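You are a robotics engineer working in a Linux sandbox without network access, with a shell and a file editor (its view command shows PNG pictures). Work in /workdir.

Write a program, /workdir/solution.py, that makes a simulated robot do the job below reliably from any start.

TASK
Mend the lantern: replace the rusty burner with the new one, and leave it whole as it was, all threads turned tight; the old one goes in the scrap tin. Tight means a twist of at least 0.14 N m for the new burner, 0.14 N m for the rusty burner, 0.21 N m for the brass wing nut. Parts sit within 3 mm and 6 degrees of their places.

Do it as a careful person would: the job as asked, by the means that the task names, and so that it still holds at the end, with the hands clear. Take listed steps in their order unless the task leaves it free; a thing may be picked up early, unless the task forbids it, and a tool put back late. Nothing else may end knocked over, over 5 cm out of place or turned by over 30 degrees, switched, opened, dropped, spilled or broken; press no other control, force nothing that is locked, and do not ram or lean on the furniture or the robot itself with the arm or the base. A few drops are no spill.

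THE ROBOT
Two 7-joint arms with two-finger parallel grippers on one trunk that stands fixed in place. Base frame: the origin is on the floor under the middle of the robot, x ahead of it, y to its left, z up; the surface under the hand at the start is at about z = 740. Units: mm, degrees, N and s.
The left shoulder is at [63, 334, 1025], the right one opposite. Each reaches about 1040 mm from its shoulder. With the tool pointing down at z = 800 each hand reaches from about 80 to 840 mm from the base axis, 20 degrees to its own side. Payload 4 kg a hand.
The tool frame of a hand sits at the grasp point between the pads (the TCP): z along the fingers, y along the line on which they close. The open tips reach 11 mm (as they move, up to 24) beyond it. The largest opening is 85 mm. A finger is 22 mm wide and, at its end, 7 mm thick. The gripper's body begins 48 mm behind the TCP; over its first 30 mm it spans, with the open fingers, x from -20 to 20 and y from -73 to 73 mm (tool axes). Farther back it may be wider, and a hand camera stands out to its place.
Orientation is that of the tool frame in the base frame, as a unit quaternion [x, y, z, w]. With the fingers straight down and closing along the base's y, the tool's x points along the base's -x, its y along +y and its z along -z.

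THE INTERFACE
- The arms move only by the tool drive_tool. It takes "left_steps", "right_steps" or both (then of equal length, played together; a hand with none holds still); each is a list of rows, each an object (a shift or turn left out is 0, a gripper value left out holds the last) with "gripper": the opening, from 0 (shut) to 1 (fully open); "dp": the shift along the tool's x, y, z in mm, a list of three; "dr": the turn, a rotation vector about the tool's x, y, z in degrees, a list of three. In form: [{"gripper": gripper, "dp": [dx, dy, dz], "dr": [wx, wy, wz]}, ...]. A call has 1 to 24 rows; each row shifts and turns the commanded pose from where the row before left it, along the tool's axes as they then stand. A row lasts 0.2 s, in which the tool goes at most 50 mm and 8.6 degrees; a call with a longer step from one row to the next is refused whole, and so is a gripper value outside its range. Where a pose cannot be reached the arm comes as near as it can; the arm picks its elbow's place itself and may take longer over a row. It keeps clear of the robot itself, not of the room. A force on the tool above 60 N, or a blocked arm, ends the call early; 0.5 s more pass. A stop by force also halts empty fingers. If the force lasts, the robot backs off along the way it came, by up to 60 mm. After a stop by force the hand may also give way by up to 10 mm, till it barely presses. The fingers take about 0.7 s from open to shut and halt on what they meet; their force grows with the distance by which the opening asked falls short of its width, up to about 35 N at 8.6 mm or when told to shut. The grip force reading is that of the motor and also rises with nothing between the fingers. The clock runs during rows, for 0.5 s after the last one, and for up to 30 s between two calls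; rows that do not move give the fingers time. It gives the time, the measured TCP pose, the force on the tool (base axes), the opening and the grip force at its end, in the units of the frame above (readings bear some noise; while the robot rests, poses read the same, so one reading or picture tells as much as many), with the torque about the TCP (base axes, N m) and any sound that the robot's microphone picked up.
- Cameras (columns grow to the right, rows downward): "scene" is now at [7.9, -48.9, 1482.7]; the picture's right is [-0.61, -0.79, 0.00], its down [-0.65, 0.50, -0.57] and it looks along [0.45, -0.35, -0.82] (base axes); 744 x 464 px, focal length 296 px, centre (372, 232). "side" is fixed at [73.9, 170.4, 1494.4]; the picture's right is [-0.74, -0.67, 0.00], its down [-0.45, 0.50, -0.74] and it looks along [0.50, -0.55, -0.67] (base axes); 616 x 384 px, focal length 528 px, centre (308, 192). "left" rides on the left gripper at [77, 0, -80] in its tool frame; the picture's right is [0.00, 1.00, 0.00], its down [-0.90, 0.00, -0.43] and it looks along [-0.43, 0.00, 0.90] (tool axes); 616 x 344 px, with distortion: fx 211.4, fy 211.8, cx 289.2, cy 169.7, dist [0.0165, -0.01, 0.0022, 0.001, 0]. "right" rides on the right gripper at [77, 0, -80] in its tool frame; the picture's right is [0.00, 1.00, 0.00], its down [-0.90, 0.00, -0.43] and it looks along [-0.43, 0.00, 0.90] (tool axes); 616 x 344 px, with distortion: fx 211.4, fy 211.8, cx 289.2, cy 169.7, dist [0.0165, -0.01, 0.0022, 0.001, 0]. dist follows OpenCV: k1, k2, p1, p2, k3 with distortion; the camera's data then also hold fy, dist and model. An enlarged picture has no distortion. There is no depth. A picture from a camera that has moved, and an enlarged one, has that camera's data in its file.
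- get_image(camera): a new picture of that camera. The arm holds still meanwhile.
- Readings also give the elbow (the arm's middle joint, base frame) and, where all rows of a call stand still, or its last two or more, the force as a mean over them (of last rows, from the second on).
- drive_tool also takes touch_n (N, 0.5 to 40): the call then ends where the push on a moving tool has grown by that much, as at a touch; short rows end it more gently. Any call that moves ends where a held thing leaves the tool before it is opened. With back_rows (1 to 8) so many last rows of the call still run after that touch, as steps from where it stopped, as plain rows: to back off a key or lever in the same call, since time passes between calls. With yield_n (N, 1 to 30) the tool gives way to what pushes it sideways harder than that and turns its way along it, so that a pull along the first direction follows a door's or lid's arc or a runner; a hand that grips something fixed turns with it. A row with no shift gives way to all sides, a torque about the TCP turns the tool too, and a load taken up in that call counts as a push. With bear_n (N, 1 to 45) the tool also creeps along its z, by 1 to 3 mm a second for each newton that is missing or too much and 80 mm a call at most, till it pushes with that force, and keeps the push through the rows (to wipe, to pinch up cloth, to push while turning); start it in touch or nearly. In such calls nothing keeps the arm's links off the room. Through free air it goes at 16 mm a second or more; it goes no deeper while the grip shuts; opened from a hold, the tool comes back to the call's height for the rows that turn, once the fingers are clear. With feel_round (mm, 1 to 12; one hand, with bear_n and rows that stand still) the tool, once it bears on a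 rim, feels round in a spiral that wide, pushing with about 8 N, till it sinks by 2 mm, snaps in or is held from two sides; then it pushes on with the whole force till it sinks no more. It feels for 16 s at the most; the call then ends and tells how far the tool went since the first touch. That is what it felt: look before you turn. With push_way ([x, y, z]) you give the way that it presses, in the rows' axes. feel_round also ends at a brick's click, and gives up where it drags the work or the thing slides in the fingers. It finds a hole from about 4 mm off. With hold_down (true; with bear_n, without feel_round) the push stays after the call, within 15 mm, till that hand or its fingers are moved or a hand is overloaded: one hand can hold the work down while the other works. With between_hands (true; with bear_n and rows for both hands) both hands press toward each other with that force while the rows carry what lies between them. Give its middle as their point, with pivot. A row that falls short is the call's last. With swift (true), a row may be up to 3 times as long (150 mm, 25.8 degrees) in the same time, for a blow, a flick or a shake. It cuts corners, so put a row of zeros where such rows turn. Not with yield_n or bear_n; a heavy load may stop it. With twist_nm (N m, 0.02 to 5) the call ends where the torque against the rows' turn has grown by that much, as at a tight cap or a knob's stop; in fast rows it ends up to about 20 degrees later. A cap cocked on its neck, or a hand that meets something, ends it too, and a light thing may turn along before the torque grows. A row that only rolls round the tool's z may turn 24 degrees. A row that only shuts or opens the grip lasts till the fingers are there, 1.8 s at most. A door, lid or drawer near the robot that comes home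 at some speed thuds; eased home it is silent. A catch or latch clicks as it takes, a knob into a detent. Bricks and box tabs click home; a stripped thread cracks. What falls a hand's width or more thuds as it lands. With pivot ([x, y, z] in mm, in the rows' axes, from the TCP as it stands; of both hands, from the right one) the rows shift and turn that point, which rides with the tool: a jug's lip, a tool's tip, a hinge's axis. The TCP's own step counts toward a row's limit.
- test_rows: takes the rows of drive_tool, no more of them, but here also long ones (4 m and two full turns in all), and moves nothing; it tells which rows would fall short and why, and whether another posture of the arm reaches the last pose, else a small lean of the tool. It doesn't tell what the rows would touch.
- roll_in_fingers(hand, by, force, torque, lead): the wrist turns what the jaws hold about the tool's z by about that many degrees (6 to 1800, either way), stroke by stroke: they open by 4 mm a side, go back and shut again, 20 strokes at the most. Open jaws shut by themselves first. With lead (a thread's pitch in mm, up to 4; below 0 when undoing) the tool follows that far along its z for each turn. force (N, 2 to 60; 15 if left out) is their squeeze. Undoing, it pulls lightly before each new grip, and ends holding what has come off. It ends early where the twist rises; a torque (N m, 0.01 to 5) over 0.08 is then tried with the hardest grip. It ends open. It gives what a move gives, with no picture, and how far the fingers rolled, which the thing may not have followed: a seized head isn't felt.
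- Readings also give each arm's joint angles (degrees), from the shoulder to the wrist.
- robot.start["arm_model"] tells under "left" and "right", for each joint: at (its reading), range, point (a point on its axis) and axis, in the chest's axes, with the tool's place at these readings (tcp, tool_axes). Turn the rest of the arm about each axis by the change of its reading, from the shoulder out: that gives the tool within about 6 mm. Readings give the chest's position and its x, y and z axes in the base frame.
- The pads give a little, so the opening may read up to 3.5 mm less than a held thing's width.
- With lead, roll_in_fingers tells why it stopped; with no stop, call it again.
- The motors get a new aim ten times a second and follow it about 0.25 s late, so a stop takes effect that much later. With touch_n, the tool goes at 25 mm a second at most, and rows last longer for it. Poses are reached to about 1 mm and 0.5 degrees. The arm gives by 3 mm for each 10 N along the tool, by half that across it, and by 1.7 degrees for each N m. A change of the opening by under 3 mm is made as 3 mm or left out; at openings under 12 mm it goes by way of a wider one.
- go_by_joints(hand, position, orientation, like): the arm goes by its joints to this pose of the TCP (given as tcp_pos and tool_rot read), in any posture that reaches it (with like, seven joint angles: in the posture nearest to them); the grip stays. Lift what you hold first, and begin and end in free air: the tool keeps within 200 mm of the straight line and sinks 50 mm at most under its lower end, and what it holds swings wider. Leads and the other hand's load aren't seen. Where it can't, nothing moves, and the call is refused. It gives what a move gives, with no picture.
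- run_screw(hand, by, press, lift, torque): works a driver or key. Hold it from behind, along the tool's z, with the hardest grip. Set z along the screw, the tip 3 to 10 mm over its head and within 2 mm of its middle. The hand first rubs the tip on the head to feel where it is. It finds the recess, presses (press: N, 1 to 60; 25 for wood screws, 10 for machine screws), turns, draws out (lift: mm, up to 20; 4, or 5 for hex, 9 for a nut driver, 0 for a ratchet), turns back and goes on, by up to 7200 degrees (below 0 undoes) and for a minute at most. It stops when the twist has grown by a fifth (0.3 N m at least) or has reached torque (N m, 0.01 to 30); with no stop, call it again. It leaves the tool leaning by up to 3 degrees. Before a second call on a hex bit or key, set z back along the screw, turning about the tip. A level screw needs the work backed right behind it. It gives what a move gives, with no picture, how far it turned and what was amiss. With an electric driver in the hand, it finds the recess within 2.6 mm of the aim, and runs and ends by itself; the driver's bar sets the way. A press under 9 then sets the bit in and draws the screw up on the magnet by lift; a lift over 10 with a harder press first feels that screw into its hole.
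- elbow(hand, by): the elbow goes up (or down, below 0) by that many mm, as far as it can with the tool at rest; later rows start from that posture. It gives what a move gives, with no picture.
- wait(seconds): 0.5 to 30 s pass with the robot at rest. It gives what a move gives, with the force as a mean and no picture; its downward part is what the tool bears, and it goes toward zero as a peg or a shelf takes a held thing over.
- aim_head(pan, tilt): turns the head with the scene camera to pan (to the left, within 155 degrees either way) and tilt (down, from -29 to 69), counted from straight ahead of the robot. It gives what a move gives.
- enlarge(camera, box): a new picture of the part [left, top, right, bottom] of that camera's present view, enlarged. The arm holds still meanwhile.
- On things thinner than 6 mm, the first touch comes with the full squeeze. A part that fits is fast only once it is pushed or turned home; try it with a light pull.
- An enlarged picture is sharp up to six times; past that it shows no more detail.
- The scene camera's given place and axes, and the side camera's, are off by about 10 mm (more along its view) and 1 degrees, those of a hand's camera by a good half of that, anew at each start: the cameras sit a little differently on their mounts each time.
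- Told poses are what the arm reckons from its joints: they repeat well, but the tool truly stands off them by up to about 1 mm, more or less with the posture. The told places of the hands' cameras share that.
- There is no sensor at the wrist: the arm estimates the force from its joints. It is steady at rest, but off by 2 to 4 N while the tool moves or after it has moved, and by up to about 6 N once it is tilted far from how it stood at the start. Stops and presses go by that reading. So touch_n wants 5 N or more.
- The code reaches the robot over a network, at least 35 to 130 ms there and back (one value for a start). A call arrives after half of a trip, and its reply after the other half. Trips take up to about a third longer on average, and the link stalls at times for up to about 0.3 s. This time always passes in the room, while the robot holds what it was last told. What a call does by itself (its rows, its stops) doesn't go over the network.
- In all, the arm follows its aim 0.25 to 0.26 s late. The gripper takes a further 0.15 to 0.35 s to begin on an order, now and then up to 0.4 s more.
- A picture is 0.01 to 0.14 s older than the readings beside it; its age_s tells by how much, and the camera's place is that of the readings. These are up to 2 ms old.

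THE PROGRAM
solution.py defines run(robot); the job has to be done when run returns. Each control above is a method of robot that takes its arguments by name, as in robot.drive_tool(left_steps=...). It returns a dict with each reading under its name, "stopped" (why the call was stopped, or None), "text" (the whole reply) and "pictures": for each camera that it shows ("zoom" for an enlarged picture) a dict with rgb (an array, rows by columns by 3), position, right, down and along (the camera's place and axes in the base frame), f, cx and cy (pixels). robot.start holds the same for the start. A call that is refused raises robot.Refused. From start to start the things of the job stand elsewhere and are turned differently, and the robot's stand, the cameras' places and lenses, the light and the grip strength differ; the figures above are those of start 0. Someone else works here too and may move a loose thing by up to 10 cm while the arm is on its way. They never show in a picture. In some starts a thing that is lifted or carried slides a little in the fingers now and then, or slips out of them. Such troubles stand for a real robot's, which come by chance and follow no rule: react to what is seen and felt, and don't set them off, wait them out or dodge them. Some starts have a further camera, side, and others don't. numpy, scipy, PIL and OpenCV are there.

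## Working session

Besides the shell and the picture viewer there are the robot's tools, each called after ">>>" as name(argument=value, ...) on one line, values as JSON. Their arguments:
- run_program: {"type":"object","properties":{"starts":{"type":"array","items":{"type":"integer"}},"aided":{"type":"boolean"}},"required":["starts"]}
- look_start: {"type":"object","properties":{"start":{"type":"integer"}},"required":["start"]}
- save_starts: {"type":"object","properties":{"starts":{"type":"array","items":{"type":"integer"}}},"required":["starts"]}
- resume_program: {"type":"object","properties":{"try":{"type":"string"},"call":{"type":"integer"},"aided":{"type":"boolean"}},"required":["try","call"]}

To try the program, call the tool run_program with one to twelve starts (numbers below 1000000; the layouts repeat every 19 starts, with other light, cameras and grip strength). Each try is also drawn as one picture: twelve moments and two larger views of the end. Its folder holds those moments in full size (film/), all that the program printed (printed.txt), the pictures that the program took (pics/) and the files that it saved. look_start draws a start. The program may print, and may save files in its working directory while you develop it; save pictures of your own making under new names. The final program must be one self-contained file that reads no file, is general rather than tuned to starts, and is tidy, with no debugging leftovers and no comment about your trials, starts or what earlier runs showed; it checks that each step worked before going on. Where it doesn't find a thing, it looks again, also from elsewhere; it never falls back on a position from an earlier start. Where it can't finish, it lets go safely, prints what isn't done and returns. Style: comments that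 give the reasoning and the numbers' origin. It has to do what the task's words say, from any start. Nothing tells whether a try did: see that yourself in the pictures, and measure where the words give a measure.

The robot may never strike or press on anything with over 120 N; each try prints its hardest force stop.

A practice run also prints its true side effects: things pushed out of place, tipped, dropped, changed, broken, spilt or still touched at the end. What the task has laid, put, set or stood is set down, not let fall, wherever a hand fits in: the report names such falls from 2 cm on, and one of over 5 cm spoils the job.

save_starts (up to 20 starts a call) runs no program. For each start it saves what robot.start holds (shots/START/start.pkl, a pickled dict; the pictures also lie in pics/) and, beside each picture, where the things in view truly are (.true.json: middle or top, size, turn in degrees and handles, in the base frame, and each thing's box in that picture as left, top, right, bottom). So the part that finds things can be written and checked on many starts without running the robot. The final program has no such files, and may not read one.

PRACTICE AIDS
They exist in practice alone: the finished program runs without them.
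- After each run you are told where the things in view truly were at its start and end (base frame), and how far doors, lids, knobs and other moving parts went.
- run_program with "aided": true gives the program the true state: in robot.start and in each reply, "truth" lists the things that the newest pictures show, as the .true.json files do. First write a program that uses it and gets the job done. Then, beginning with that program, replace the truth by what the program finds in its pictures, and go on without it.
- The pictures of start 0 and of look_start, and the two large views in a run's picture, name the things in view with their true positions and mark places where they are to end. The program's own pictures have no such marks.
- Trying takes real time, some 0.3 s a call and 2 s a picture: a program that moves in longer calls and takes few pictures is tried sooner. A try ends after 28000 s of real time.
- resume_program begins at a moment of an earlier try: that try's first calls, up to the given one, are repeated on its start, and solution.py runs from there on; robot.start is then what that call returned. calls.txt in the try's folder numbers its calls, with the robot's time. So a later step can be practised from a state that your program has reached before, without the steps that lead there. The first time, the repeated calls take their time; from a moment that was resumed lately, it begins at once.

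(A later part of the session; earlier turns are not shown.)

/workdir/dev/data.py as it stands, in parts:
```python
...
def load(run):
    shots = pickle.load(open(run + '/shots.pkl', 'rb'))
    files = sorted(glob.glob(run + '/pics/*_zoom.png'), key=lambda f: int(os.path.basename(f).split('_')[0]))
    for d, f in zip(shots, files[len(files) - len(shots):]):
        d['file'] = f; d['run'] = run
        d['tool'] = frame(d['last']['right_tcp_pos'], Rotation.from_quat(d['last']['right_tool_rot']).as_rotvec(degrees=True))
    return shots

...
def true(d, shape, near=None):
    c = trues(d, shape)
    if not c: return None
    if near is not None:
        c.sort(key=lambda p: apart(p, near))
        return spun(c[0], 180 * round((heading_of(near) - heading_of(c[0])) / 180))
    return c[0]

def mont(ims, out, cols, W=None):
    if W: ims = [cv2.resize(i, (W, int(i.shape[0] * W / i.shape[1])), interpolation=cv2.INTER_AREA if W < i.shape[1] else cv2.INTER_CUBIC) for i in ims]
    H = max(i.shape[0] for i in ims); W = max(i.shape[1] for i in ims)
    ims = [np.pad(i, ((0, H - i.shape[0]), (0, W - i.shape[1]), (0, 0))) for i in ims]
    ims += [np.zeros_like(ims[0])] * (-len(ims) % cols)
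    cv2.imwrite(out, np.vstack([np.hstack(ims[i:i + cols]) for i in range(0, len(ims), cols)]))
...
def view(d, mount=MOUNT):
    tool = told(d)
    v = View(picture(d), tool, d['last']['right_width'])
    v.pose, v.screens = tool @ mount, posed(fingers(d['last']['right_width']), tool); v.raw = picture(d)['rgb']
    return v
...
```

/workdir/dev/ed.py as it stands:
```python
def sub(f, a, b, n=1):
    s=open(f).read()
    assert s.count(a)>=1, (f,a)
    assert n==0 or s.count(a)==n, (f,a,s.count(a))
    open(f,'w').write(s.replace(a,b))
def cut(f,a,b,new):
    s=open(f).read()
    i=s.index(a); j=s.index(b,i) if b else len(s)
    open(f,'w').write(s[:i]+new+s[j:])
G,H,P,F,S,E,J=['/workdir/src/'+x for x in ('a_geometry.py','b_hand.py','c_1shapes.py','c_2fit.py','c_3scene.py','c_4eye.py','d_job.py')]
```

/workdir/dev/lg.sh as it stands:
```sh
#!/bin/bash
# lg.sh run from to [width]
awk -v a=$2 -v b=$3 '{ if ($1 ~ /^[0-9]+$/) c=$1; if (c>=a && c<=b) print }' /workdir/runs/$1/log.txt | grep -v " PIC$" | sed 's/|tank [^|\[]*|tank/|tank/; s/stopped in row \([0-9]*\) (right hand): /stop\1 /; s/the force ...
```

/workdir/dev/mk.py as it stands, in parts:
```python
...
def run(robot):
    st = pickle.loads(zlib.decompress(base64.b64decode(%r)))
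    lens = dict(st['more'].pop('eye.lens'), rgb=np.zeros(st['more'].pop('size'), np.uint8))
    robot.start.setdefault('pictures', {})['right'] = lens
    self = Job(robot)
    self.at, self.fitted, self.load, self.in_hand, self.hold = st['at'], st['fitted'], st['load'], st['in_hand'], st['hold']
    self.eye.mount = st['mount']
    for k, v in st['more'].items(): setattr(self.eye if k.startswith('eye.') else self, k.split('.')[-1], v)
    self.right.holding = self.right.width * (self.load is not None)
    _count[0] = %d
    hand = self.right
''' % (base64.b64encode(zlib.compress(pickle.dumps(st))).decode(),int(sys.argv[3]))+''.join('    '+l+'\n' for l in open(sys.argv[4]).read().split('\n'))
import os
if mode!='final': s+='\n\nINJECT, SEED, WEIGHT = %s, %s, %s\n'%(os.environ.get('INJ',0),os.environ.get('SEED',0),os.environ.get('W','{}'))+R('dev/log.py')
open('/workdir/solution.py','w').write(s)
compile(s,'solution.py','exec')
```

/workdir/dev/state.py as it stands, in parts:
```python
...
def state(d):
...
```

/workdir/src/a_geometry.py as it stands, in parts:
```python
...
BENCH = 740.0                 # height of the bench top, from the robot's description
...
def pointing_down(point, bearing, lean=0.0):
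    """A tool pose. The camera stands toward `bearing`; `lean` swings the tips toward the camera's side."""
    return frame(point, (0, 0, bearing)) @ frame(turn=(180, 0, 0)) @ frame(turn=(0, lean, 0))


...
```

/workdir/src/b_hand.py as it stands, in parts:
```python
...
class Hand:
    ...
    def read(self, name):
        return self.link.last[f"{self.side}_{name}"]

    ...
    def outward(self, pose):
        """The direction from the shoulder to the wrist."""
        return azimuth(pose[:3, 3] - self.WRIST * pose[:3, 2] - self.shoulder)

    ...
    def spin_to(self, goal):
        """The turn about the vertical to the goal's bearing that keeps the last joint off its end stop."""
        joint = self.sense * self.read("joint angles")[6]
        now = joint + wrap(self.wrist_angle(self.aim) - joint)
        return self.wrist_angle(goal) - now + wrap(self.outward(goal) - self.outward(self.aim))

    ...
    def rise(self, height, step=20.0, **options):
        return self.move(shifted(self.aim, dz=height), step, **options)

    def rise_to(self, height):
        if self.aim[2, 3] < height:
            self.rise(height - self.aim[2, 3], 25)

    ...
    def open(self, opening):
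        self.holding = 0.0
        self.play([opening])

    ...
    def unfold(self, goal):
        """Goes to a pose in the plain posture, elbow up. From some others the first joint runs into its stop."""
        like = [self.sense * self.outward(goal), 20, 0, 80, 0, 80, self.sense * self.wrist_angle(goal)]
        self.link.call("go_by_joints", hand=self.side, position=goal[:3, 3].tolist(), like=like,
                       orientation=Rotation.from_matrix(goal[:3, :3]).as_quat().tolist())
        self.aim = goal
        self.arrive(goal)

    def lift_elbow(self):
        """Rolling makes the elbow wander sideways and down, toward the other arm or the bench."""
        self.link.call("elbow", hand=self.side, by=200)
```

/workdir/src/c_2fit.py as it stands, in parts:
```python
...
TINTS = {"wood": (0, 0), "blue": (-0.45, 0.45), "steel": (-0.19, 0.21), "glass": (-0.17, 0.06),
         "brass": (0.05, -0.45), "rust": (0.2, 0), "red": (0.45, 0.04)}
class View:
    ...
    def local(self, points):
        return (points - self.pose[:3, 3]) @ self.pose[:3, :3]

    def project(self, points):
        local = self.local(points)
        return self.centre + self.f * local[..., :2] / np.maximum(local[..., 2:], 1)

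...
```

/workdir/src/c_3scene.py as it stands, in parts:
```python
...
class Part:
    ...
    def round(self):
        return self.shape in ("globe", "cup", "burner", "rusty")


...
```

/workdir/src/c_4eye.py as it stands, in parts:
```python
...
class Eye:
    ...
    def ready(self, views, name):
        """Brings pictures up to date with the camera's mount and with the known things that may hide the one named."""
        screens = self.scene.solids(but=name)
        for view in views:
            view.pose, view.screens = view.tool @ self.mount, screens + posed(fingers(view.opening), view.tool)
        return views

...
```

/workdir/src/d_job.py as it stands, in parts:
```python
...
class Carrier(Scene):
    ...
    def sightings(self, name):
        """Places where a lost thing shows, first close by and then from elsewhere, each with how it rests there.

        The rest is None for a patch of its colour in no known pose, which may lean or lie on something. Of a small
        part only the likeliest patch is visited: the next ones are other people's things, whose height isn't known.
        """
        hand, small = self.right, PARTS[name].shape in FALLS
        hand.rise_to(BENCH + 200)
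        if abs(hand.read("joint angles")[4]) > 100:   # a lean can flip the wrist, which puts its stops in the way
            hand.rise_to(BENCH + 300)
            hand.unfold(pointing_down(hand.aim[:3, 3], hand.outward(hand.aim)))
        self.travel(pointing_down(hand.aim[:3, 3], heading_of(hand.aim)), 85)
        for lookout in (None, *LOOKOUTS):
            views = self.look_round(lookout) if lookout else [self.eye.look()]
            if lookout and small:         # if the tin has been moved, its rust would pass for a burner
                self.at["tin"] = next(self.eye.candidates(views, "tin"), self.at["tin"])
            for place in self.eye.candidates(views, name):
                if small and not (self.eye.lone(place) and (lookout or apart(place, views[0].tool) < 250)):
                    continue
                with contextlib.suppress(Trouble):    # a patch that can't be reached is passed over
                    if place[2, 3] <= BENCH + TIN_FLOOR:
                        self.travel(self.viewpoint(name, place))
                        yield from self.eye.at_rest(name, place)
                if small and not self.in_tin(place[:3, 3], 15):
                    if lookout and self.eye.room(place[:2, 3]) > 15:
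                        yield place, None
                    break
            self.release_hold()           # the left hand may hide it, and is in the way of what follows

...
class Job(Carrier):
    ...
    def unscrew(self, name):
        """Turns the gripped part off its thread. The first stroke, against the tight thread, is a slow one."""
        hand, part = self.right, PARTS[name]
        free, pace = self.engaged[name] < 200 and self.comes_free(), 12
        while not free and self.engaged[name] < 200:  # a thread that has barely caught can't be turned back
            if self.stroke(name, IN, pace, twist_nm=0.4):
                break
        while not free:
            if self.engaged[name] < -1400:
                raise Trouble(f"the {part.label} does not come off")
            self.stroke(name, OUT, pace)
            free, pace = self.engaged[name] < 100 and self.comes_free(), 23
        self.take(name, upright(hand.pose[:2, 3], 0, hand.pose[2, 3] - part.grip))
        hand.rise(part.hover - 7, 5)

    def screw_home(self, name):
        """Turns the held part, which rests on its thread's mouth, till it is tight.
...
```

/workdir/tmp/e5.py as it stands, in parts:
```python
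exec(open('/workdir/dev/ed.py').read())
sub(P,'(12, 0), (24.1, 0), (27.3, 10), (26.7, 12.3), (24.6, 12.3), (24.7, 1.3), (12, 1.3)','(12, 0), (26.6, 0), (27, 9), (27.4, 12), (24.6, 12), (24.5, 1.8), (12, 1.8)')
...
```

```bash
cd /workdir && grep -B4 -A4 "e-545" runs/055_start76/log.txt | grep -v PIC | sed 's/|tank.*//' | cut -c1-200; python - <<'E'
import re,glob
for f in sorted(glob.glob('/workdir/runs/055*/log.txt')):
    lo=[];ez=[]
    for l in open(f):
        m=re.match(r'(\d+) t\d+ (\S*) R\S* \[([^]]*)\].* J(-?\d+),(-?\d+),(-?\d+),(-?\d+) e(-?\d+),(\d+)',l)
        if m: lo.append((int(m.group(6)),int(m.group(5)),m.group(1),m.group(2),m.group(3))); ez.append((abs(int(m.group(7))),m.group(1),m.group(2)))
    print(f[-15:-8],min(lo),max(ez), max(lo,key=lambda r:abs(r[1]))[:4])
E
```

```text
168 t368 unscrew/stroke/stroke_back R16 [597.7 -156.9 917.4] b-45 F[2 3 1] Tz-0.13 w14.0 J54,-38,77,-37 e-117,1301 L33 |nut 598 -157 901 y-48 t0 
169 t371 unscrew/stroke/turn R8 [597.9 -157.7 918.0] b135 F[2 2 -0] Tz-0.12 w14.0 J-81,62,91,79 e-420,1216 L33 |nut 598 -157 901 y132 t0 
170 t373 take_off/unscrew/comes_free R4 [598.2 -158.0 925.0] b135 F[2 1 -2] Tz-0.25 w14.0 J-81,62,91,80 e-419,1220 L32 |nut 598 -158 908 y132 t0 
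171 t374 take_off/unscrew R3 [598.3 -158.1 939.0] b135 F[1 0 -1] Tz-0.29 w14.0 J-81,61,93,81 e-416,1227 L32 |nut 598 -158 922 y132 t0 
172 t377 park/set_down/travel R11 [513.7 -300.3 830.9] b80 F[-0 0 1] Tz0.05 w12.7 J-72,61,70,25 e-545,1245 L33 |nut 514 -300 814 y56 t0 
173 t380 park/set_down/travel R13 [370.2 -159.5 782.0] b-15 F[3 -0 -2] Tz-0.18 w12.7 J-45,52,38,-95 e-350,1338 L33 |nut 371 -160 765 y-39 t0 
   # fit set_down/in_hand far nut r0.55 at [370.5 -159.8 761.8] d[0.4 0.5 6.3 | 0.0 -0.0 -23.8] err 0.5 0.2 h0.2 (t0 z755)
175 t382 park/set_down R4 [369.5 -159.5 771.9] b9 F[3 2 0] Tz-0.16 w12.7 J-49,59,40,-77 e-362,1320 L33 |nut 370 -160 755 y-15 t0 
start73 (16, 3, '221', 'park/set_down', '370.2 -260.1 765.5') (135, '2', 'survey/unfold') (75, 65, '305', 'screw_home/stroke/stroke_back')
start74 (16, 15, '215', 'park/set_down', '370.2 -259.7 764.2') (134, '2', 'survey/unfold') (90, 62, '150', 'unscrew/stroke/turn')
start75 (16, -1, '235', 'park/set_down', '369.8 -260.8 763.9') (138, '3', 'survey/look_round/travel') (91, 63, '168', 'unscrew/stroke/turn')
start76 (13, 18, '226', 'park/set_down', '339.1 -249.3 764.2') (136, '3', 'survey/look_round/travel') (74, 63, '311', 'screw_home/stroke/stroke_back')
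start77 (16, 17, '324', 'pick_up/close_on', '369.6 -260.3 764.0') (138, '42', 'pick_up/lift_elbow') (74, 64, '309', 'screw_home/stroke/stroke_back')
start78 (15, 16, '227', 'park/set_down', '359.9 -260.1 765.0') (147, '463', 'pick_up/close_on') (75, 66, '324', 'screw_home/stroke/stroke_back')
start79 (17, 15, '323', 'pick_up/close_on', '369.2 -260.6 764.0') (137, '3', 'survey/look_round/travel') (74, 64, '308', 'screw_home/stroke/stroke_back')
start80 (6, 0, '51', 'park/set_down/travel', '427.8 -196.3 785.6') (137, '139', 'park/set_down/travel') (74, 64, '348', 'screw_home/stroke/stroke_back')
start86 (16, -4, '231', 'park/set_down', '369.6 -260.1 763.9') (136, '134', 'park/set_down/travel') (90, 63, '130', 'unscrew/stroke/turn')
start87 (15, -3, '226', 'park/set_down', '360.4 -249.7 764.6') (136, '118', 'park/set_down/travel') (91, 63, '147', 'unscrew/stroke/turn')
start89 (14, 10, '319', 'pick_up/close_on', '350.4 -229.4 763.1') (135, '2', 'survey/unfold') (73, 64, '300', 'screw_home/stroke/stroke_back')
start91 (21, -7, '459', 'pick_up/close_on', '370.2 -160.0 766.1') (137, '3', 'survey/look_round/travel') (90, 63, '165', 'unscrew/stroke/turn')
```

```bash
cd /workdir && python - <<'E'
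exec(open('dev/ed.py').read())
sub(J,'''        if abs(hand.read("joint angles")[4]) > 100:   # a lean can flip the wrist, which puts its stops in the way
            hand.rise_to(BENCH + 300)
            hand.unfold(pointing_down(hand.aim[:3, 3], hand.outward(hand.aim)))
''','')
sub(J,'''        hand = self.right
        spin, step = hand.spin_to(goal), 25.0''','''        hand = self.right
        if not self.load and abs(hand.read("joint angles")[4]) > 100:     # a lean has flipped the wrist over
            hand.rise_to(BENCH + 300)
            hand.unfold(pointing_down(hand.aim[:3, 3], hand.outward(hand.aim)))
        spin, step = hand.spin_to(goal), 25.0''')
sub(J,'''        hand.rise(part.hover - 7, 5)
''','''        hand.rise(part.hover - 7, 5)
        hand.lift_elbow()
''')
E
INJ=0.0022 SEED=11 W="{'near':6,'nut':0.7,'hood':0.15,'globe':0.15,'cup':0.15,'lantern':0.1,'burner':2,'rusty':2}" python dev/mk.py real
```

```text
(no output)
```

>>> run_program(starts=[81,82,83,84,85,88,90,105], aided=true)

```text
start 81: the program ran to its end; ended at 1125 s after 533 calls; force stops 0; side effects: none; picture: runs/056_start81/film.png
truly, at the start (base frame, mm): lantern tank middle [590.0, -231.0, 820.0], turned -88.0 degrees; globe cup middle [590.0, -231.0, 805.0], turned -88.0 degrees; glass globe middle [590.0, -231.0, 842.0], turned -88.0 degrees; lantern hood middle [590.0, -231.0, 913.0], turned -88.0 degrees; new burner middle [498.0, -89.0, 759.0], turned -169.0 degrees; brass wing nut middle [588.0, -171.0, 896.0], turned -88.0 degrees; brass wing nut middle [593.0, -291.0, 896.0], turned -88.0 degrees; rusty burner middle [590.0, -231.0, 802.0], turned -88.0 degrees; scrap tin top [575.0, -400.0, 744.0], turned -90.0 degrees
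truly, at the end (base frame, mm): lantern tank middle [591.0, -230.0, 820.0], turned -87.0 degrees; globe cup middle [592.0, -230.0, 805.0], turned -86.0 degrees; glass globe middle [591.0, -230.0, 842.0], turned -87.0 degrees; lantern hood middle [591.0, -230.0, 913.0], turned -87.0 degrees; new burner middle [591.0, -230.0, 802.0], turned -9.0 degrees; brass wing nut middle [588.0, -171.0, 896.0], turned 10.0 degrees; brass wing nut middle [594.0, -290.0, 896.0], turned 24.0 degrees; rusty burner middle [576.0, -399.0, 763.0], turned 154.0 degrees; scrap tin top [575.0, -400.0, 744.0], turned -90.0 degrees; scrap tin middle [575.0, -400.0, 757.0], turned -90.0 degrees; fork bracket middle [510.0, 342.0, 802.0], turned -90.0 degrees; fork bracket middle [585.0, 342.0, 802.0], turned -90.0 degrees; lantern leaflet middle [844.0, -422.0, 873.0], turned -91.0 degrees
DROP 412 near nut refit/put_on/_drop 486 -129 932
! 412 the part slipped out of the fingers
The lantern is whole again with the new burner in it, and the rusty one is in the scrap tin.

start 82: the program ran to its end; ended at 1118 s after 524 calls; force stops 0; side effects: none; picture: runs/056_start82/film.png
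truly, at the start (base frame, mm): lantern tank middle [703.0, -140.0, 820.0], turned -80.0 degrees; globe cup middle [703.0, -140.0, 805.0], turned -80.0 degrees; glass globe middle [703.0, -140.0, 842.0], turned -80.0 degrees; lantern hood middle [703.0, -140.0, 913.0], turned -80.0 degrees; new burner middle [636.0, -314.0, 759.0], turned 145.0 degrees; brass wing nut middle [693.0, -81.0, 896.0], turned -80.0 degrees; brass wing nut middle [714.0, -199.0, 896.0], turned -80.0 degrees; rusty burner middle [703.0, -140.0, 802.0], turned -80.0 degrees; scrap tin top [675.0, -450.0, 744.0], turned -90.0 degrees; fork bracket middle [610.0, 292.0, 802.0], turned -90.0 degrees; fork bracket middle [685.0, 293.0, 802.0], turned -90.0 degrees; scrap tin middle [675.0, -450.0, 757.0], turned -90.0 degrees
truly, at the end (base frame, mm): lantern tank middle [704.0, -140.0, 820.0], turned -79.0 degrees; globe cup middle [703.0, -141.0, 805.0], turned -78.0 degrees; glass globe middle [703.0, -140.0, 842.0], turned -78.0 degrees; lantern hood middle [704.0, -140.0, 913.0], turned -79.0 degrees; new burner middle [704.0, -140.0, 802.0], turned -47.0 degrees; brass wing nut middle [692.0, -81.0, 896.0], turned 20.0 degrees; brass wing nut middle [715.0, -199.0, 896.0], turned 27.0 degrees; rusty burner middle [676.0, -450.0, 763.0], turned 153.0 degrees; scrap tin top [675.0, -450.0, 744.0], turned -90.0 degrees; fork bracket middle [610.0, 292.0, 802.0], turned -90.0 degrees; fork bracket middle [685.0, 293.0, 802.0], turned -90.0 degrees; lantern leaflet middle [864.0, -459.0, 873.0], turned -95.0 degrees; scrap tin middle [675.0, -450.0, 757.0], turned -90.0 degrees
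DROP 441 far nut refit/put_on/_drop 597 -162 943
! 441 the part slipped out of the fingers
The lantern is whole again with the new burner in it, and the rusty one is in the scrap tin.

start 83: the program ran to its end; ended at 874 s after 506 calls; force stops 0; side effects: none; picture: runs/056_start83/film.png
truly, at the start (base frame, mm): lantern tank middle [553.0, -148.0, 820.0], turned -123.0 degrees; globe cup middle [553.0, -148.0, 805.0], turned -123.0 degrees; glass globe middle [553.0, -148.0, 842.0], turned -123.0 degrees; lantern hood middle [553.0, -148.0, 913.0], turned -123.0 degrees; new burner middle [550.0, 121.0, 759.0], turned 106.0 degrees; brass wing nut middle [586.0, -98.0, 896.0], turned -123.0 degrees; brass wing nut middle [520.0, -198.0, 896.0], turned -123.0 degrees; rusty burner middle [553.0, -148.0, 802.0], turned -123.0 degrees; scrap tin top [575.0, -400.0, 744.0], turned -90.0 degrees; scrap tin middle [575.0, -400.0, 757.0], turned -90.0 degrees; fork bracket middle [510.0, 342.0, 802.0], turned -90.0 degrees; fork bracket middle [585.0, 342.0, 802.0], turned -90.0 degrees; lantern leaflet middle [788.0, -332.0, 873.0], turned -88.0 degrees
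truly, at the end (base frame, mm): lantern tank middle [541.0, -144.0, 820.0], turned 165.0 degrees; globe cup middle [370.0, -260.0, 746.0], turned -178.0 degrees; glass globe middle [380.0, -371.0, 781.0], turned -163.0 degrees; lantern hood middle [410.0, -500.0, 777.0], turned 165.0 degrees; new burner middle [461.0, -290.0, 759.0], turned 106.0 degrees; brass wing nut middle [369.0, -160.0, 750.0], turned 165.0 degrees; brass wing nut middle [370.0, -60.0, 750.0], turned 120.0 degrees; rusty burner middle [557.0, -381.0, 763.0], turned -27.0 degrees; scrap tin top [556.0, -379.0, 744.0], turned -90.0 degrees; scrap tin middle [556.0, -379.0, 757.0], turned -90.0 degrees; lantern leaflet middle [788.0, -332.0, 873.0], turned -88.0 degrees; fork bracket middle [510.0, 342.0, 802.0], turned -90.0 degrees; fork bracket middle [585.0, 342.0, 802.0], turned -90.0 degrees
DROP 274 rusty scrap/set_down/_drop 574 -399 773
! 274 the part slipped out of the fingers
! 504 the rusty burner is not to be found
Stopped: the rusty burner is not to be found. Not done: put the rusty burner in the scrap tin; fit the new burner; fit the globe cup; fit the globe; fit the hood; fit the near wing nut; fit the far wing nut; put the lantern back.

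start 84: the program ran to its end; ended at 1575 s after 863 calls; force stops 0; side effects: none; picture: runs/056_start84/film.png
truly, at the start (base frame, mm): lantern tank middle [516.0, -273.0, 820.0], turned -72.0 degrees; globe cup middle [516.0, -273.0, 805.0], turned -72.0 degrees; glass globe middle [516.0, -273.0, 842.0], turned -72.0 degrees; lantern hood middle [516.0, -273.0, 913.0], turned -72.0 degrees; new burner middle [676.0, -110.0, 759.0], turned 75.0 degrees; brass wing nut middle [497.0, -216.0, 896.0], turned -72.0 degrees; brass wing nut middle [535.0, -330.0, 896.0], turned -72.0 degrees; rusty burner middle [516.0, -273.0, 802.0], turned -72.0 degrees; scrap tin top [625.0, -450.0, 744.0], turned -90.0 degrees
truly, at the end (base frame, mm): lantern tank middle [515.0, -272.0, 820.0], turned -72.0 degrees; globe cup middle [515.0, -272.0, 805.0], turned -71.0 degrees; glass globe middle [515.0, -271.0, 842.0], turned -71.0 degrees; lantern hood middle [516.0, -272.0, 913.0], turned -72.0 degrees; new burner middle [515.0, -272.0, 802.0], turned -25.0 degrees; brass wing nut middle [497.0, -215.0, 896.0], turned -156.0 degrees; brass wing nut middle [534.0, -329.0, 896.0], turned 25.0 degrees; rusty burner middle [625.0, -450.0, 763.0], turned 154.0 degrees; scrap tin top [625.0, -450.0, 744.0], turned -90.0 degrees; fork bracket middle [560.0, 292.0, 802.0], turned -90.0 degrees; scrap tin middle [625.0, -450.0, 757.0], turned -90.0 degrees; fork bracket middle [635.0, 292.0, 802.0], turned -90.0 degrees
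DROP 129 near nut park/set_down/travel/_drop 470 -117 946
! 129 the part slipped out of the fingers
DROP 471 hood park/set_down/travel/_drop 544 -145 960
! 471 the part slipped out of the fingers
DROP 594 new refit/put_on/_drop 547 -146 822
! 594 the part slipped out of the fingers
The lantern is whole again with the new burner in it, and the rusty one is in the scrap tin.

start 85: the program ran to its end; ended at 842 s after 512 calls; force stops 0; side effects: none; picture: runs/056_start85/film.png
truly, at the start (base frame, mm): lantern tank middle [641.0, -156.0, 820.0], turned -130.0 degrees; globe cup middle [641.0, -156.0, 805.0], turned -130.0 degrees; glass globe middle [641.0, -156.0, 842.0], turned -130.0 degrees; lantern hood middle [641.0, -156.0, 913.0], turned -130.0 degrees; new burner middle [500.0, 49.0, 759.0], turned -82.0 degrees; brass wing nut middle [680.0, -111.0, 896.0], turned -130.0 degrees; brass wing nut middle [602.0, -202.0, 896.0], turned -130.0 degrees; rusty burner middle [641.0, -156.0, 802.0], turned -130.0 degrees; scrap tin top [575.0, -400.0, 744.0], turned -90.0 degrees; fork bracket middle [510.0, 342.0, 802.0], turned -90.0 degrees; fork bracket middle [585.0, 342.0, 802.0], turned -90.0 degrees; scrap tin middle [575.0, -400.0, 757.0], turned -90.0 degrees
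truly, at the end (base frame, mm): lantern tank middle [542.0, -144.0, 820.0], turned 165.0 degrees; globe cup middle [371.0, -261.0, 746.0], turned -178.0 degrees; glass globe middle [379.0, -370.0, 781.0], turned -163.0 degrees; lantern hood middle [410.0, -500.0, 777.0], turned 165.0 degrees; new burner middle [460.0, -290.0, 759.0], turned -82.0 degrees; brass wing nut middle [370.0, -160.0, 750.0], turned 165.0 degrees; brass wing nut middle [370.0, -60.0, 750.0], turned 120.0 degrees; rusty burner middle [574.0, -398.0, 763.0], turned -30.0 degrees; scrap tin top [574.0, -399.0, 744.0], turned -91.0 degrees; lantern leaflet middle [787.0, -512.0, 873.0], turned -95.0 degrees; scrap tin middle [574.0, -399.0, 757.0], turned -91.0 degrees; fork bracket middle [510.0, 342.0, 802.0], turned -90.0 degrees; fork bracket middle [585.0, 342.0, 802.0], turned -90.0 degrees
DROP 273 rusty scrap/set_down/travel/_drop 576 -398 787
! 273 the part slipped out of the fingers
! 510 the rusty burner is not to be found
Stopped: the rusty burner is not to be found. Not done: put the rusty burner in the scrap tin; fit the new burner; fit the globe cup; fit the globe; fit the hood; fit the near wing nut; fit the far wing nut; put the lantern back.

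start 88: the program ran to its end; ended at 1720 s after 985 calls; force stops 0; side effects: none; picture: runs/056_start88/film.png
truly, at the start (base frame, mm): lantern tank middle [494.0, -187.0, 820.0], turned -93.0 degrees; globe cup middle [494.0, -187.0, 805.0], turned -93.0 degrees; glass globe middle [494.0, -187.0, 842.0], turned -93.0 degrees; lantern hood middle [494.0, -187.0, 913.0], turned -93.0 degrees; new burner middle [751.0, 56.0, 759.0], turned 134.0 degrees; brass wing nut middle [498.0, -127.0, 896.0], turned -93.0 degrees; brass wing nut middle [491.0, -247.0, 896.0], turned -93.0 degrees; rusty burner middle [494.0, -187.0, 802.0], turned -93.0 degrees; scrap tin top [575.0, -400.0, 744.0], turned -90.0 degrees; scrap tin middle [575.0, -400.0, 757.0], turned -90.0 degrees; fork bracket middle [510.0, 342.0, 802.0], turned -90.0 degrees; fork bracket middle [585.0, 342.0, 802.0], turned -90.0 degrees
truly, at the end (base frame, mm): lantern tank middle [494.0, -186.0, 820.0], turned -92.0 degrees; globe cup middle [494.0, -186.0, 805.0], turned -93.0 degrees; glass globe middle [494.0, -186.0, 842.0], turned -93.0 degrees; lantern hood middle [494.0, -186.0, 913.0], turned 87.0 degrees; new burner middle [494.0, -186.0, 802.0], turned -120.0 degrees; brass wing nut middle [496.0, -126.0, 896.0], turned 1.0 degrees; brass wing nut middle [491.0, -246.0, 896.0], turned 18.0 degrees; rusty burner middle [575.0, -399.0, 763.0], turned 155.0 degrees; scrap tin top [575.0, -400.0, 744.0], turned -90.0 degrees; fork bracket middle [510.0, 342.0, 802.0], turned -90.0 degrees; scrap tin middle [575.0, -400.0, 757.0], turned -90.0 degrees; fork bracket middle [585.0, 342.0, 802.0], turned -90.0 degrees; lantern leaflet middle [858.0, -316.0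, 873.0], turned -83.0 degrees
DROP 66 new park/set_down/travel/_drop 362 -162 798
! 66 the part slipped out of the fingers
! 149 the part slipped out of the fingers
DROP 437 hood refit/put_on/travel/_drop 506 -177 962
! 437 the part slipped out of the fingers
DROP 571 near nut refit/put_on/travel/_drop 427 -95 889
! 571 the part slipped out of the fingers
! 728 could not grip the near wing nut
! 776 could not grip the near wing nut
! 848 the near wing nut is held askew
The lantern is whole again with the new burner in it, and the rusty one is in the scrap tin.

start 90: the program ran to its end; ended at 1365 s after 749 calls; force stops 0; side effects: none; picture: runs/056_start90/film.png
truly, at the start (base frame, mm): lantern tank middle [612.0, -139.0, 820.0], turned -47.0 degrees; globe cup middle [612.0, -139.0, 805.0], turned -47.0 degrees; glass globe middle [612.0, -139.0, 842.0], turned -47.0 degrees; lantern hood middle [612.0, -139.0, 913.0], turned -47.0 degrees; new burner middle [497.0, 25.0, 759.0], turned -131.0 degrees; brass wing nut middle [570.0, -95.0, 896.0], turned -47.0 degrees; brass wing nut middle [653.0, -182.0, 896.0], turned -47.0 degrees; rusty burner middle [612.0, -139.0, 802.0], turned -47.0 degrees; scrap tin top [575.0, -400.0, 744.0], turned -90.0 degrees; fork bracket middle [510.0, 342.0, 802.0], turned -90.0 degrees; fork bracket middle [585.0, 342.0, 802.0], turned -90.0 degrees
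truly, at the end (base frame, mm): lantern tank middle [611.0, -139.0, 820.0], turned -47.0 degrees; globe cup middle [610.0, -140.0, 805.0], turned -46.0 degrees; glass globe middle [611.0, -139.0, 842.0], turned -46.0 degrees; lantern hood middle [611.0, -139.0, 913.0], turned -47.0 degrees; new burner middle [611.0, -139.0, 802.0], turned 70.0 degrees; brass wing nut middle [569.0, -96.0, 896.0], turned 74.0 degrees; brass wing nut middle [652.0, -183.0, 896.0], turned 47.0 degrees; rusty burner middle [575.0, -399.0, 763.0], turned 152.0 degrees; scrap tin top [575.0, -400.0, 744.0], turned -90.0 degrees; fork bracket middle [510.0, 342.0, 802.0], turned -90.0 degrees; fork bracket middle [585.0, 342.0, 802.0], turned -90.0 degrees; scrap tin middle [575.0, -400.0, 757.0], turned -90.0 degrees; lantern leaflet middle [791.0, -476.0, 873.0], turned -92.0 degrees
DROP 392 near nut refit/put_on/travel/_drop 458 -112 949
! 392 the part slipped out of the fingers
! 612 the near wing nut is held askew
The lantern is whole again with the new burner in it, and the rusty one is in the scrap tin.

start 105: the program ran to its end; ended at 1090 s after 524 calls; force stops 0; side effects: none; picture: runs/056_start105/film.png
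truly, at the start (base frame, mm): lantern tank middle [723.0, -153.0, 820.0], turned -12.0 degrees; globe cup middle [723.0, -153.0, 805.0], turned -12.0 degrees; glass globe middle [723.0, -153.0, 842.0], turned -12.0 degrees; lantern hood middle [723.0, -153.0, 913.0], turned -12.0 degrees; new burner middle [681.0, 55.0, 759.0], turned 151.0 degrees; brass wing nut middle [665.0, -141.0, 896.0], turned -12.0 degrees; brass wing nut middle [782.0, -165.0, 896.0], turned -12.0 degrees; rusty burner middle [723.0, -153.0, 802.0], turned -12.0 degrees; scrap tin top [675.0, -400.0, 744.0], turned -90.0 degrees; scrap tin middle [675.0, -400.0, 757.0], turned -90.0 degrees
truly, at the end (base frame, mm): lantern tank middle [724.0, -152.0, 820.0], turned -11.0 degrees; globe cup middle [725.0, -152.0, 805.0], turned 0.0 degrees; glass globe middle [726.0, -152.0, 842.0], turned -11.0 degrees; lantern hood middle [724.0, -153.0, 913.0], turned -11.0 degrees; new burner middle [724.0, -152.0, 802.0], turned 27.0 degrees; brass wing nut middle [665.0, -141.0, 896.0], turned 94.0 degrees; brass wing nut middle [783.0, -164.0, 896.0], turned 93.0 degrees; rusty burner middle [676.0, -399.0, 763.0], turned 153.0 degrees; scrap tin top [675.0, -400.0, 744.0], turned -90.0 degrees; scrap tin middle [675.0, -400.0, 757.0], turned -90.0 degrees; fork bracket middle [610.0, 342.0, 802.0], turned -90.0 degrees; fork bracket middle [685.0, 343.0, 802.0], turned -90.0 degrees
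DROP 206 globe take_off/shed_cup/_drop 540 -145 861
! 206 the part slipped out of the fingers
The lantern is whole again with the new burner in it, and the rusty one is in the scrap tin.
```

```bash
cd /workdir && dev/lg.sh 056_start85 272 312 200 | sed 's/ F\[[^]]*\] Tz[^ ]*//; s/|tank.*//; s/ J[^|]*/ /' | grep -v "lift_elbow\|look_round/travel\|sightings/candidates tin" | head -50; grep -c . runs/056_start85/log.txt; grep "at_rest\|fetch" runs/056_start85/log.txt runs/056_start83/log.txt | grep -v "lift_elbow\|look_round\|PIC" | sed 's/ F\[[^]]*\] Tz[^ ]*//; s/|tank.*//; s/ J[^|]*/ /; s/runs.056_//; s/.log.txt//' | cut -c1-160 | head -50
```

```text
273 t545 scrap/set_down/travel R2 [575.8 -398.2 787.0] b-14 w21.6 |burner 575 -399 763 y-29 t0 
   # TROUBLE scrap/set_down/travel: ('the part slipped out of the fingers',)
274 t547 recover/let_go/open R1 [575.4 -398.1 787.6] b-14 w41.9 |burner 575 -399 763 y-29 t0 
275 t548 recover/clear_of R4 [576.1 -398.2 829.5] b-14 w41.9 |burner 575 -399 763 y-29 t0 
276 t550 search/sightings/rise_to R5 [576.7 -398.8 940.3] b-14 w41.9 |burner 575 -399 763 y-29 t0 
277 t551 search/sightings/travel R1 [576.6 -398.5 939.1] b-14 w85.1 |burner 575 -399 763 y-29 t0 
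279 t553 search/sightings/travel R7 [616.5 -444.1 843.6] b-45 w85.1 |burner 575 -399 763 y-29 t0 
   # fit sightings/at_rest rusty r0.12 at [608.3 -430.8 744.0] d[-7.7 13.2 0.0 | -0.0 -0.0 0.0] err 33.3 -31.8 h29.0 (t0 z744)
   # fit sightings/at_rest rusty r0.23 at [632.4 -436.5 744.0] d[-16.4 -7.5 -0.0 | -0.0 -0.0 80.7] err 57.4 -37.5 h-70.3 (t0 z744)
   # fit sightings/at_rest rusty r0.15 at [604.2 -429.3 744.0] d[11.8 -14.7 0.0 | 0.0 -0.0 179.9] err 29.2 -30.3 h28.9 (t0 z744)
281 t557 search/sightings/travel R3 [615.0 -424.8 864.1] b-28 w85.1 |burner 575 -399 763 y-29 t0 
283 t559 search/sightings/travel R3 [613.9 -397.4 863.9] b-4 w85.1 |burner 575 -399 763 y-29 t0 
285 t561 search/sightings/travel R3 [613.6 -369.6 864.3] b21 w85.1 |burner 575 -399 763 y-29 t0 
287 t563 search/sightings/travel R3 [611.8 -341.4 864.2] b46 w85.1 |burner 575 -399 763 y-29 t0 
289 t564 search/sightings/travel R1 [612.3 -341.4 843.2] b45 w85.1 |burner 575 -399 763 y-29 t0 
   # fit sightings/at_rest rusty r0.22 at [621.2 -345.8 744.0] d[8.2 -3.8 -0.0 | 0.0 0.0 0.0] err 46.2 53.2 h29.0 (t0 z744)
   # fit sightings/at_rest rusty r0.18 at [599.2 -353.8 744.0] d[13.8 11.8 0.0 | 0.0 0.0 79.4] err 24.2 45.2 h-71.6 (t0 z744)
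   # fit sightings/at_rest rusty r0.23 at [605.1 -346.1 744.0] d[7.9 4.1 0.0 | 0.0 0.0 90.2] err 30.1 52.9 h-60.8 (t0 z744)
292 t570 search/sightings/travel R10 [559.5 -457.0 843.8] b-15 w85.1 |burner 575 -399 763 y-29 t0 
   # fit sightings/at_rest rusty r0.20 at [553.3 -458.4 744.0] d[-5.7 -2.4 0.0 | 0.0 -0.0 0.0] err -21.7 -59.4 h29.0 (t0 z744)
   # fit sightings/at_rest rusty r0.22 at [552.4 -452.8 744.0] d[6.6 -3.2 0.0 | 0.0 0.0 110.1] err -22.6 -53.8 h-40.9 (t0 z744)
   # fit sightings/at_rest rusty r0.25 at [562.9 -468.9 744.0] d[-3.9 12.9 -0.0 | -0.0 0.0 179.7] err -12.1 -69.9 h28.7 (t0 z744)
294 t574 sightings/release_hold/rise_to R6 [559.9 -456.9 980.0] b-15 w85.1 |burner 575 -399 763 y-29 t0 
295 t575 sightings/release_hold/ease_off L2 [531.5 -81.7 797.8] b98 w0.0 
296 t576 sightings/release_hold/ease_off L2 [530.6 -80.9 797.9] b99 w0.0 
297 t577 sightings/release_hold/ease_off L2 [527.9 -78.1 797.3] b100 w0.0 
298 t578 sightings/release_hold/ease_off L1 [527.7 -78.9 803.0] b100 w0.0 
299 t580 search/sightings/release_hold L8 [510.7 20.2 902.2] b100 w0.0 
300 t582 search/sightings/release_hold L8 [429.2 261.1 1078.6] b100 w0.0 |bracket 510 342 802 y-90 t0 
616
start85:   # fit sightings/at_rest rusty r0.12 at [608.3 -430.8 744.0] d[-7.7 13.2 0.0 | -0.0 -0.0 0.0] err 33.3 -31.8 h29.0 (t0 z744)
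start85:   # fit sightings/at_rest rusty r0.23 at [632.4 -436.5 744.0] d[-16.4 -7.5 -0.0 | -0.0 -0.0 80.7] err 57.4 -37.5 h-70.3 (t0 z744)
start85:   # fit sightings/at_rest rusty r0.15 at [604.2 -429.3 744.0] d[11.8 -14.7 0.0 | 0.0 -0.0 179.9] err 29.2 -30.3 h28.9 (t0 z744)
start85:   # fit sightings/at_rest rusty r0.22 at [621.2 -345.8 744.0] d[8.2 -3.8 -0.0 | 0.0 0.0 0.0] err 46.2 53.2 h29.0 (t0 z744)
start85:   # fit sightings/at_rest rusty r0.18 at [599.2 -353.8 744.0] d[13.8 11.8 0.0 | 0.0 0.0 79.4] err 24.2 45.2 h-71.6 (t0 z744)
start85:   # fit sightings/at_rest rusty r0.23 at [605.1 -346.1 744.0] d[7.9 4.1 0.0 | 0.0 0.0 90.2] err 30.1 52.9 h-60.8 (t0 z744)
start85:   # fit sightings/at_rest rusty r0.20 at [553.3 -458.4 744.0] d[-5.7 -2.4 0.0 | 0.0 -0.0 0.0] err -21.7 -59.4 h29.0 (t0 z744)
start85:   # fit sightings/at_rest rusty r0.22 at [552.4 -452.8 744.0] d[6.6 -3.2 0.0 | 0.0 0.0 110.1] err -22.6 -53.8 h-40.9 (t0 z744)
start85:   # fit sightings/at_rest rusty r0.25 at [562.9 -468.9 744.0] d[-3.9 12.9 -0.0 | -0.0 0.0 179.7] err -12.1 -69.9 h28.7 (t0 z744)
start85:   # fit sightings/at_rest rusty r0.22 at [535.9 -344.7 744.0] d[3.9 -2.7 -0.0 | 0.0 0.0 0.0] err -39.1 54.3 h29.0 (t0 z744)
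start85:   # fit sightings/at_rest rusty r0.20 at [537.9 -345.2 744.0] d[-5.9 3.2 -0.0 | -0.0 -0.0 10.1] err -37.1 53.8 h39.1 (t0 z744)
start85:   # fit sightings/at_rest rusty r0.23 at [524.0 -345.7 744.0] d[8.0 3.7 0.0 | 0.0 0.0 79.9] err -51.0 53.3 h-71.1 (t0 z744)
start85:   # fit sightings/at_rest rusty r0.18 at [619.8 -352.4 740.0] d[-2.2 -4.4 0.0 | -0.0 -0.0 0.0] err 44.8 46.6 h29.0 (t0 z744)
start85:   # fit sightings/at_rest rusty r0.20 at [631.1 -350.2 740.0] d[-9.1 2.2 -0.0 | -0.0 -0.0 89.9] err 56.1 48.8 h-61.1 (t0 z744)
start85:   # fit sightings/at_rest rusty r0.20 at [612.7 -353.1 740.0] d[9.3 5.1 0.0 | -0.0 -0.0 -179.9] err 37.7 45.9 h29.1 (t0 z744)
start85:   # fit sightings/at_rest rusty r0.19 at [532.3 -457.3 740.0] d[-2.7 7.7 -0.0 | -0.0 -0.0 0.0] err -42.7 -58.3 h29.0 (t0 z744)
start85:   # fit sightings/at_rest rusty r0.15 at [536.9 -457.0 740.0] d[-1.9 -8.0 -0.0 | -0.0 -0.0 170.2] err -38.1 -58.0 h19.2 (t0 z744)
start85:   # fit sightings/at_rest rusty r0.15 at [539.5 -468.8 740.0] d[-4.5 3.8 0.0 | -0.0 0.0 179.7] err -35.5 -69.8 h28.7 (t0 z744)
start85:   # fit sightings/at_rest rusty r0.20 at [532.6 -340.9 744.0] d[-2.4 4.1 0.0 | -0.0 0.0 -0.0] err -42.4 58.1 h29.0 (t0 z744)
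start85:   # fit sightings/at_rest rusty r0.21 at [530.3 -340.7 744.0] d[4.7 -4.3 0.0 | 0.0 0.0 50.1] err -44.7 58.3 h79.1 (t0 z744)
start85:   # fit sightings/at_rest rusty r0.24 at [539.7 -356.0 744.0] d[-4.7 11.0 -0.0 | -0.0 0.0 179.9] err -35.3 43.0 h28.9 (t0 z744)
start85:   # fit sightings/at_rest rusty r0.19 at [532.8 -454.9 744.0] d[-5.2 -1.9 0.0 | -0.0 -0.0 0.0] err -42.2 -55.9 h29.0 (t0 z744)
start85:   # fit sightings/at_rest rusty r0.25 at [541.5 -456.8 744.0] d[-3.5 3.8 0.0 | -0.0 -0.0 0.5] err -33.5 -57.8 h29.5 (t0 z744)
start85:   # fit sightings/at_rest rusty r0.16 at [527.1 -460.6 744.0] d[10.9 7.6 0.0 | 0.0 0.0 119.8] err -47.9 -61.6 h-31.2 (t0 z744)
start85:   # fit sightings/at_rest rusty r0.18 at [621.2 -460.5 744.0] d[2.2 -7.5 -0.0 | 0.0 0.0 0.0] err 46.2 -61.5 h29.0 (t0 z744)
start85:   # fit sightings/at_rest rusty r0.20 at [632.5 -450.9 744.0] d[-13.5 -2.1 -0.0 | -0.0 -0.0 90.0] err 57.5 -51.9 h-61.0 (t0 z744)
start85:   # fit sightings/at_rest rusty r0.22 at [611.8 -445.3 744.0] d[7.2 -7.7 0.0 | 0.0 0.0 0.2] err 36.8 -46.3 h29.2 (t0 z744)
start85:   # fit sightings/at_rest rusty r0.14 at [538.6 -462.5 740.0] d[-2.4 14.5 -0.0 | -0.0 -0.0 0.0] err -36.4 -63.5 h29.0 (t0 z744)
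start85:   # fit sightings/at_rest rusty r0.16 at [539.8 -458.0 740.0] d[1.2 -19.0 -0.0 | -0.0 -0.0 129.6] err -35.2 -59.0 h-21.4 (t0 z744)
start85:   # fit sightings/at_rest rusty r0.21 at [539.9 -468.7 740.0] d[1.1 -8.3 -0.0 | -0.0 0.0 -179.7] err -35.1 -69.7 h29.3 (t0 z744)
start85:442 t751 tend/fetch/travel R3 [535.0 -495.2 998.9] b-129 w58.0 |hood 410 -500 777 y165 t0 
start85:444 t753 tend/fetch/travel R3 [535.6 -489.4 999.1] b-105 w58.0 |burner 575 -399 763 y-29 t0 
start85:446 t755 tend/fetch/travel R3 [536.2 -483.5 999.4] b-81 w58.0 |burner 575 -399 763 y-29 t0 
start85:448 t757 tend/fetch/travel R3 [537.9 -477.5 999.1] b-58 w58.0 |burner 575 -399 763 y-29 t0 
start85:450 t759 tend/fetch/travel R3 [537.6 -471.9 999.6] b-34 w58.0 |burner 575 -399 763 y-29 t0 
start85:452 t761 tend/fetch/travel R3 [539.0 -466.2 999.5] b-10 w58.0 |burner 575 -399 763 y-29 t0 
start85:454 t764 tend/fetch/travel R3 [539.8 -460.6 998.9] b14 w58.0 |burner 575 -399 763 y-29 t0 
start85:456 t766 tend/fetch/travel R3 [540.9 -455.3 999.6] b37 w58.0 |burner 575 -399 763 y-29 t0 
start85:458 t768 tend/fetch/travel R3 [541.2 -452.1 934.1] b45 w58.0 |burner 575 -399 763 y-29 t0 
start85:460 t770 tend/fetch/travel R1 [541.4 -452.2 902.7] b45 w58.0 |burner 575 -399 763 y-29 t0 
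start85:462 t776 search/tend/fetch R24 [540.7 -452.8 808.9] b45 w58.0 |burner 575 -399 763 y-29 t0 
start85:463 t778 search/tend/fetch R12 [541.4 -453.2 794.2] b45 w58.3 |burner 575 -399 763 y-29 t0 
start85:464 t778 search/tend/fetch R2 [541.5 -452.1 798.4] b45 w58.0 |burner 575 -399 763 y-29 t0 
start85:465 t781 tend/fetch/shut R1 [540.9 -452.3 799.1] b45 w0.0 |burner 574 -398 763 y-29 t0 
start85:466 t782 tend/fetch/open R1 [541.0 -452.2 798.9] b45 w58.0 |burner 574 -398 763 y-30 t0 
start85:467 t784 search/tend/fetch R7 [540.8 -452.8 903.1] b45 w58.0 |burner 574 -398 763 y-30 t0 
start85:   # fit sightings/at_rest rusty r0.18 at [609.3 -346.4 744.0] d[-6.7 -1.4 0.0 | 0.0 0.0 -0.0] err 35.3 51.6 h30.0 (t0 z744)
start85:   # fit sightings/at_rest rusty r0.20 at [611.8 -362.9 744.0] d[4.2 17.9 0.0 | -0.0 -0.0 -149.5] err 37.8 35.1 h60.5 (t0 z744)
start85:   # fit sightings/at_rest rusty r0.22 at [607.7 -346.6 744.0] d[8.3 1.6 0.0 | -0.0 0.0 90.1] err 33.7 51.4 h-59.9 (t0 z744)
start85:   # fit sightings/at_rest rusty r0.21 at [535.3 -340.1 744.0] d[3.3 4.9 -0.0 | -0.0 0.0 -0.0] err -38.7 57.9 h30.0 (t0 z744)
```

```bash
cd /workdir && cat > tmp/tin.py <<'E'
exec(open('/workdir/dev/state.py').read())
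ims=[]
for run,calls in (('056_start85',(278,310,318,326)),('056_start83',(279,310,318,326))):
    sh=[d for d in load('runs/'+run) if d['call']>=calls[0] and d['where'].endswith(('sightings','look_round'))][:4]
    for d in sh[:1]+sh[2:3]:
        s,e=state(d); v=view(d,d['mount']); e.ready([v],'rusty')
        p=v.project(s.at['tin'][:3,3]).astype(int); r=int(v.f*100/v.local(s.at['tin'][:3,3])[2])
        crop=lambda im:cv2.resize(np.pad(im,((300,300),(300,300),(0,0)))[p[1]-r+300:p[1]+r+300,p[0]-r+300:p[0]+r+300],(330,330),interpolation=cv2.INTER_NEAREST)
        near=np.argmin([np.sum((v.tint-e.wood-t)**2,axis=2) for t in TINTS.values()],axis=0)
        pal=np.uint8([(120,160,190),(255,0,0),(200,200,200),(255,255,150),(0,255,255),(0,100,0),(0,0,255)])
        ims+=[crop(v.raw[...,::-1]),crop(pal[near])]
        t=true(d,'rusty'); q=v.project(t[:3,3]+(0,0,15)).astype(int)
        print(run,d['call'],v.size,np.round(np.median((v.tint-e.wood)[q[1]-4:q[1]+5,q[0]-4:q[0]+5].reshape(-1,2),axis=0),2))
mont(ims,'tmp/a.png',4)
E
python tmp/tin.py
```

```text
056_start85 278 [616 346] [ 0.18 -0.01]
056_start85 320 [616 346] [ 0.24 -0.02]
056_start83 279 [616 346] [0.2  0.01]
056_start83 313 [616 346] [ 0.26 -0.04]
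```

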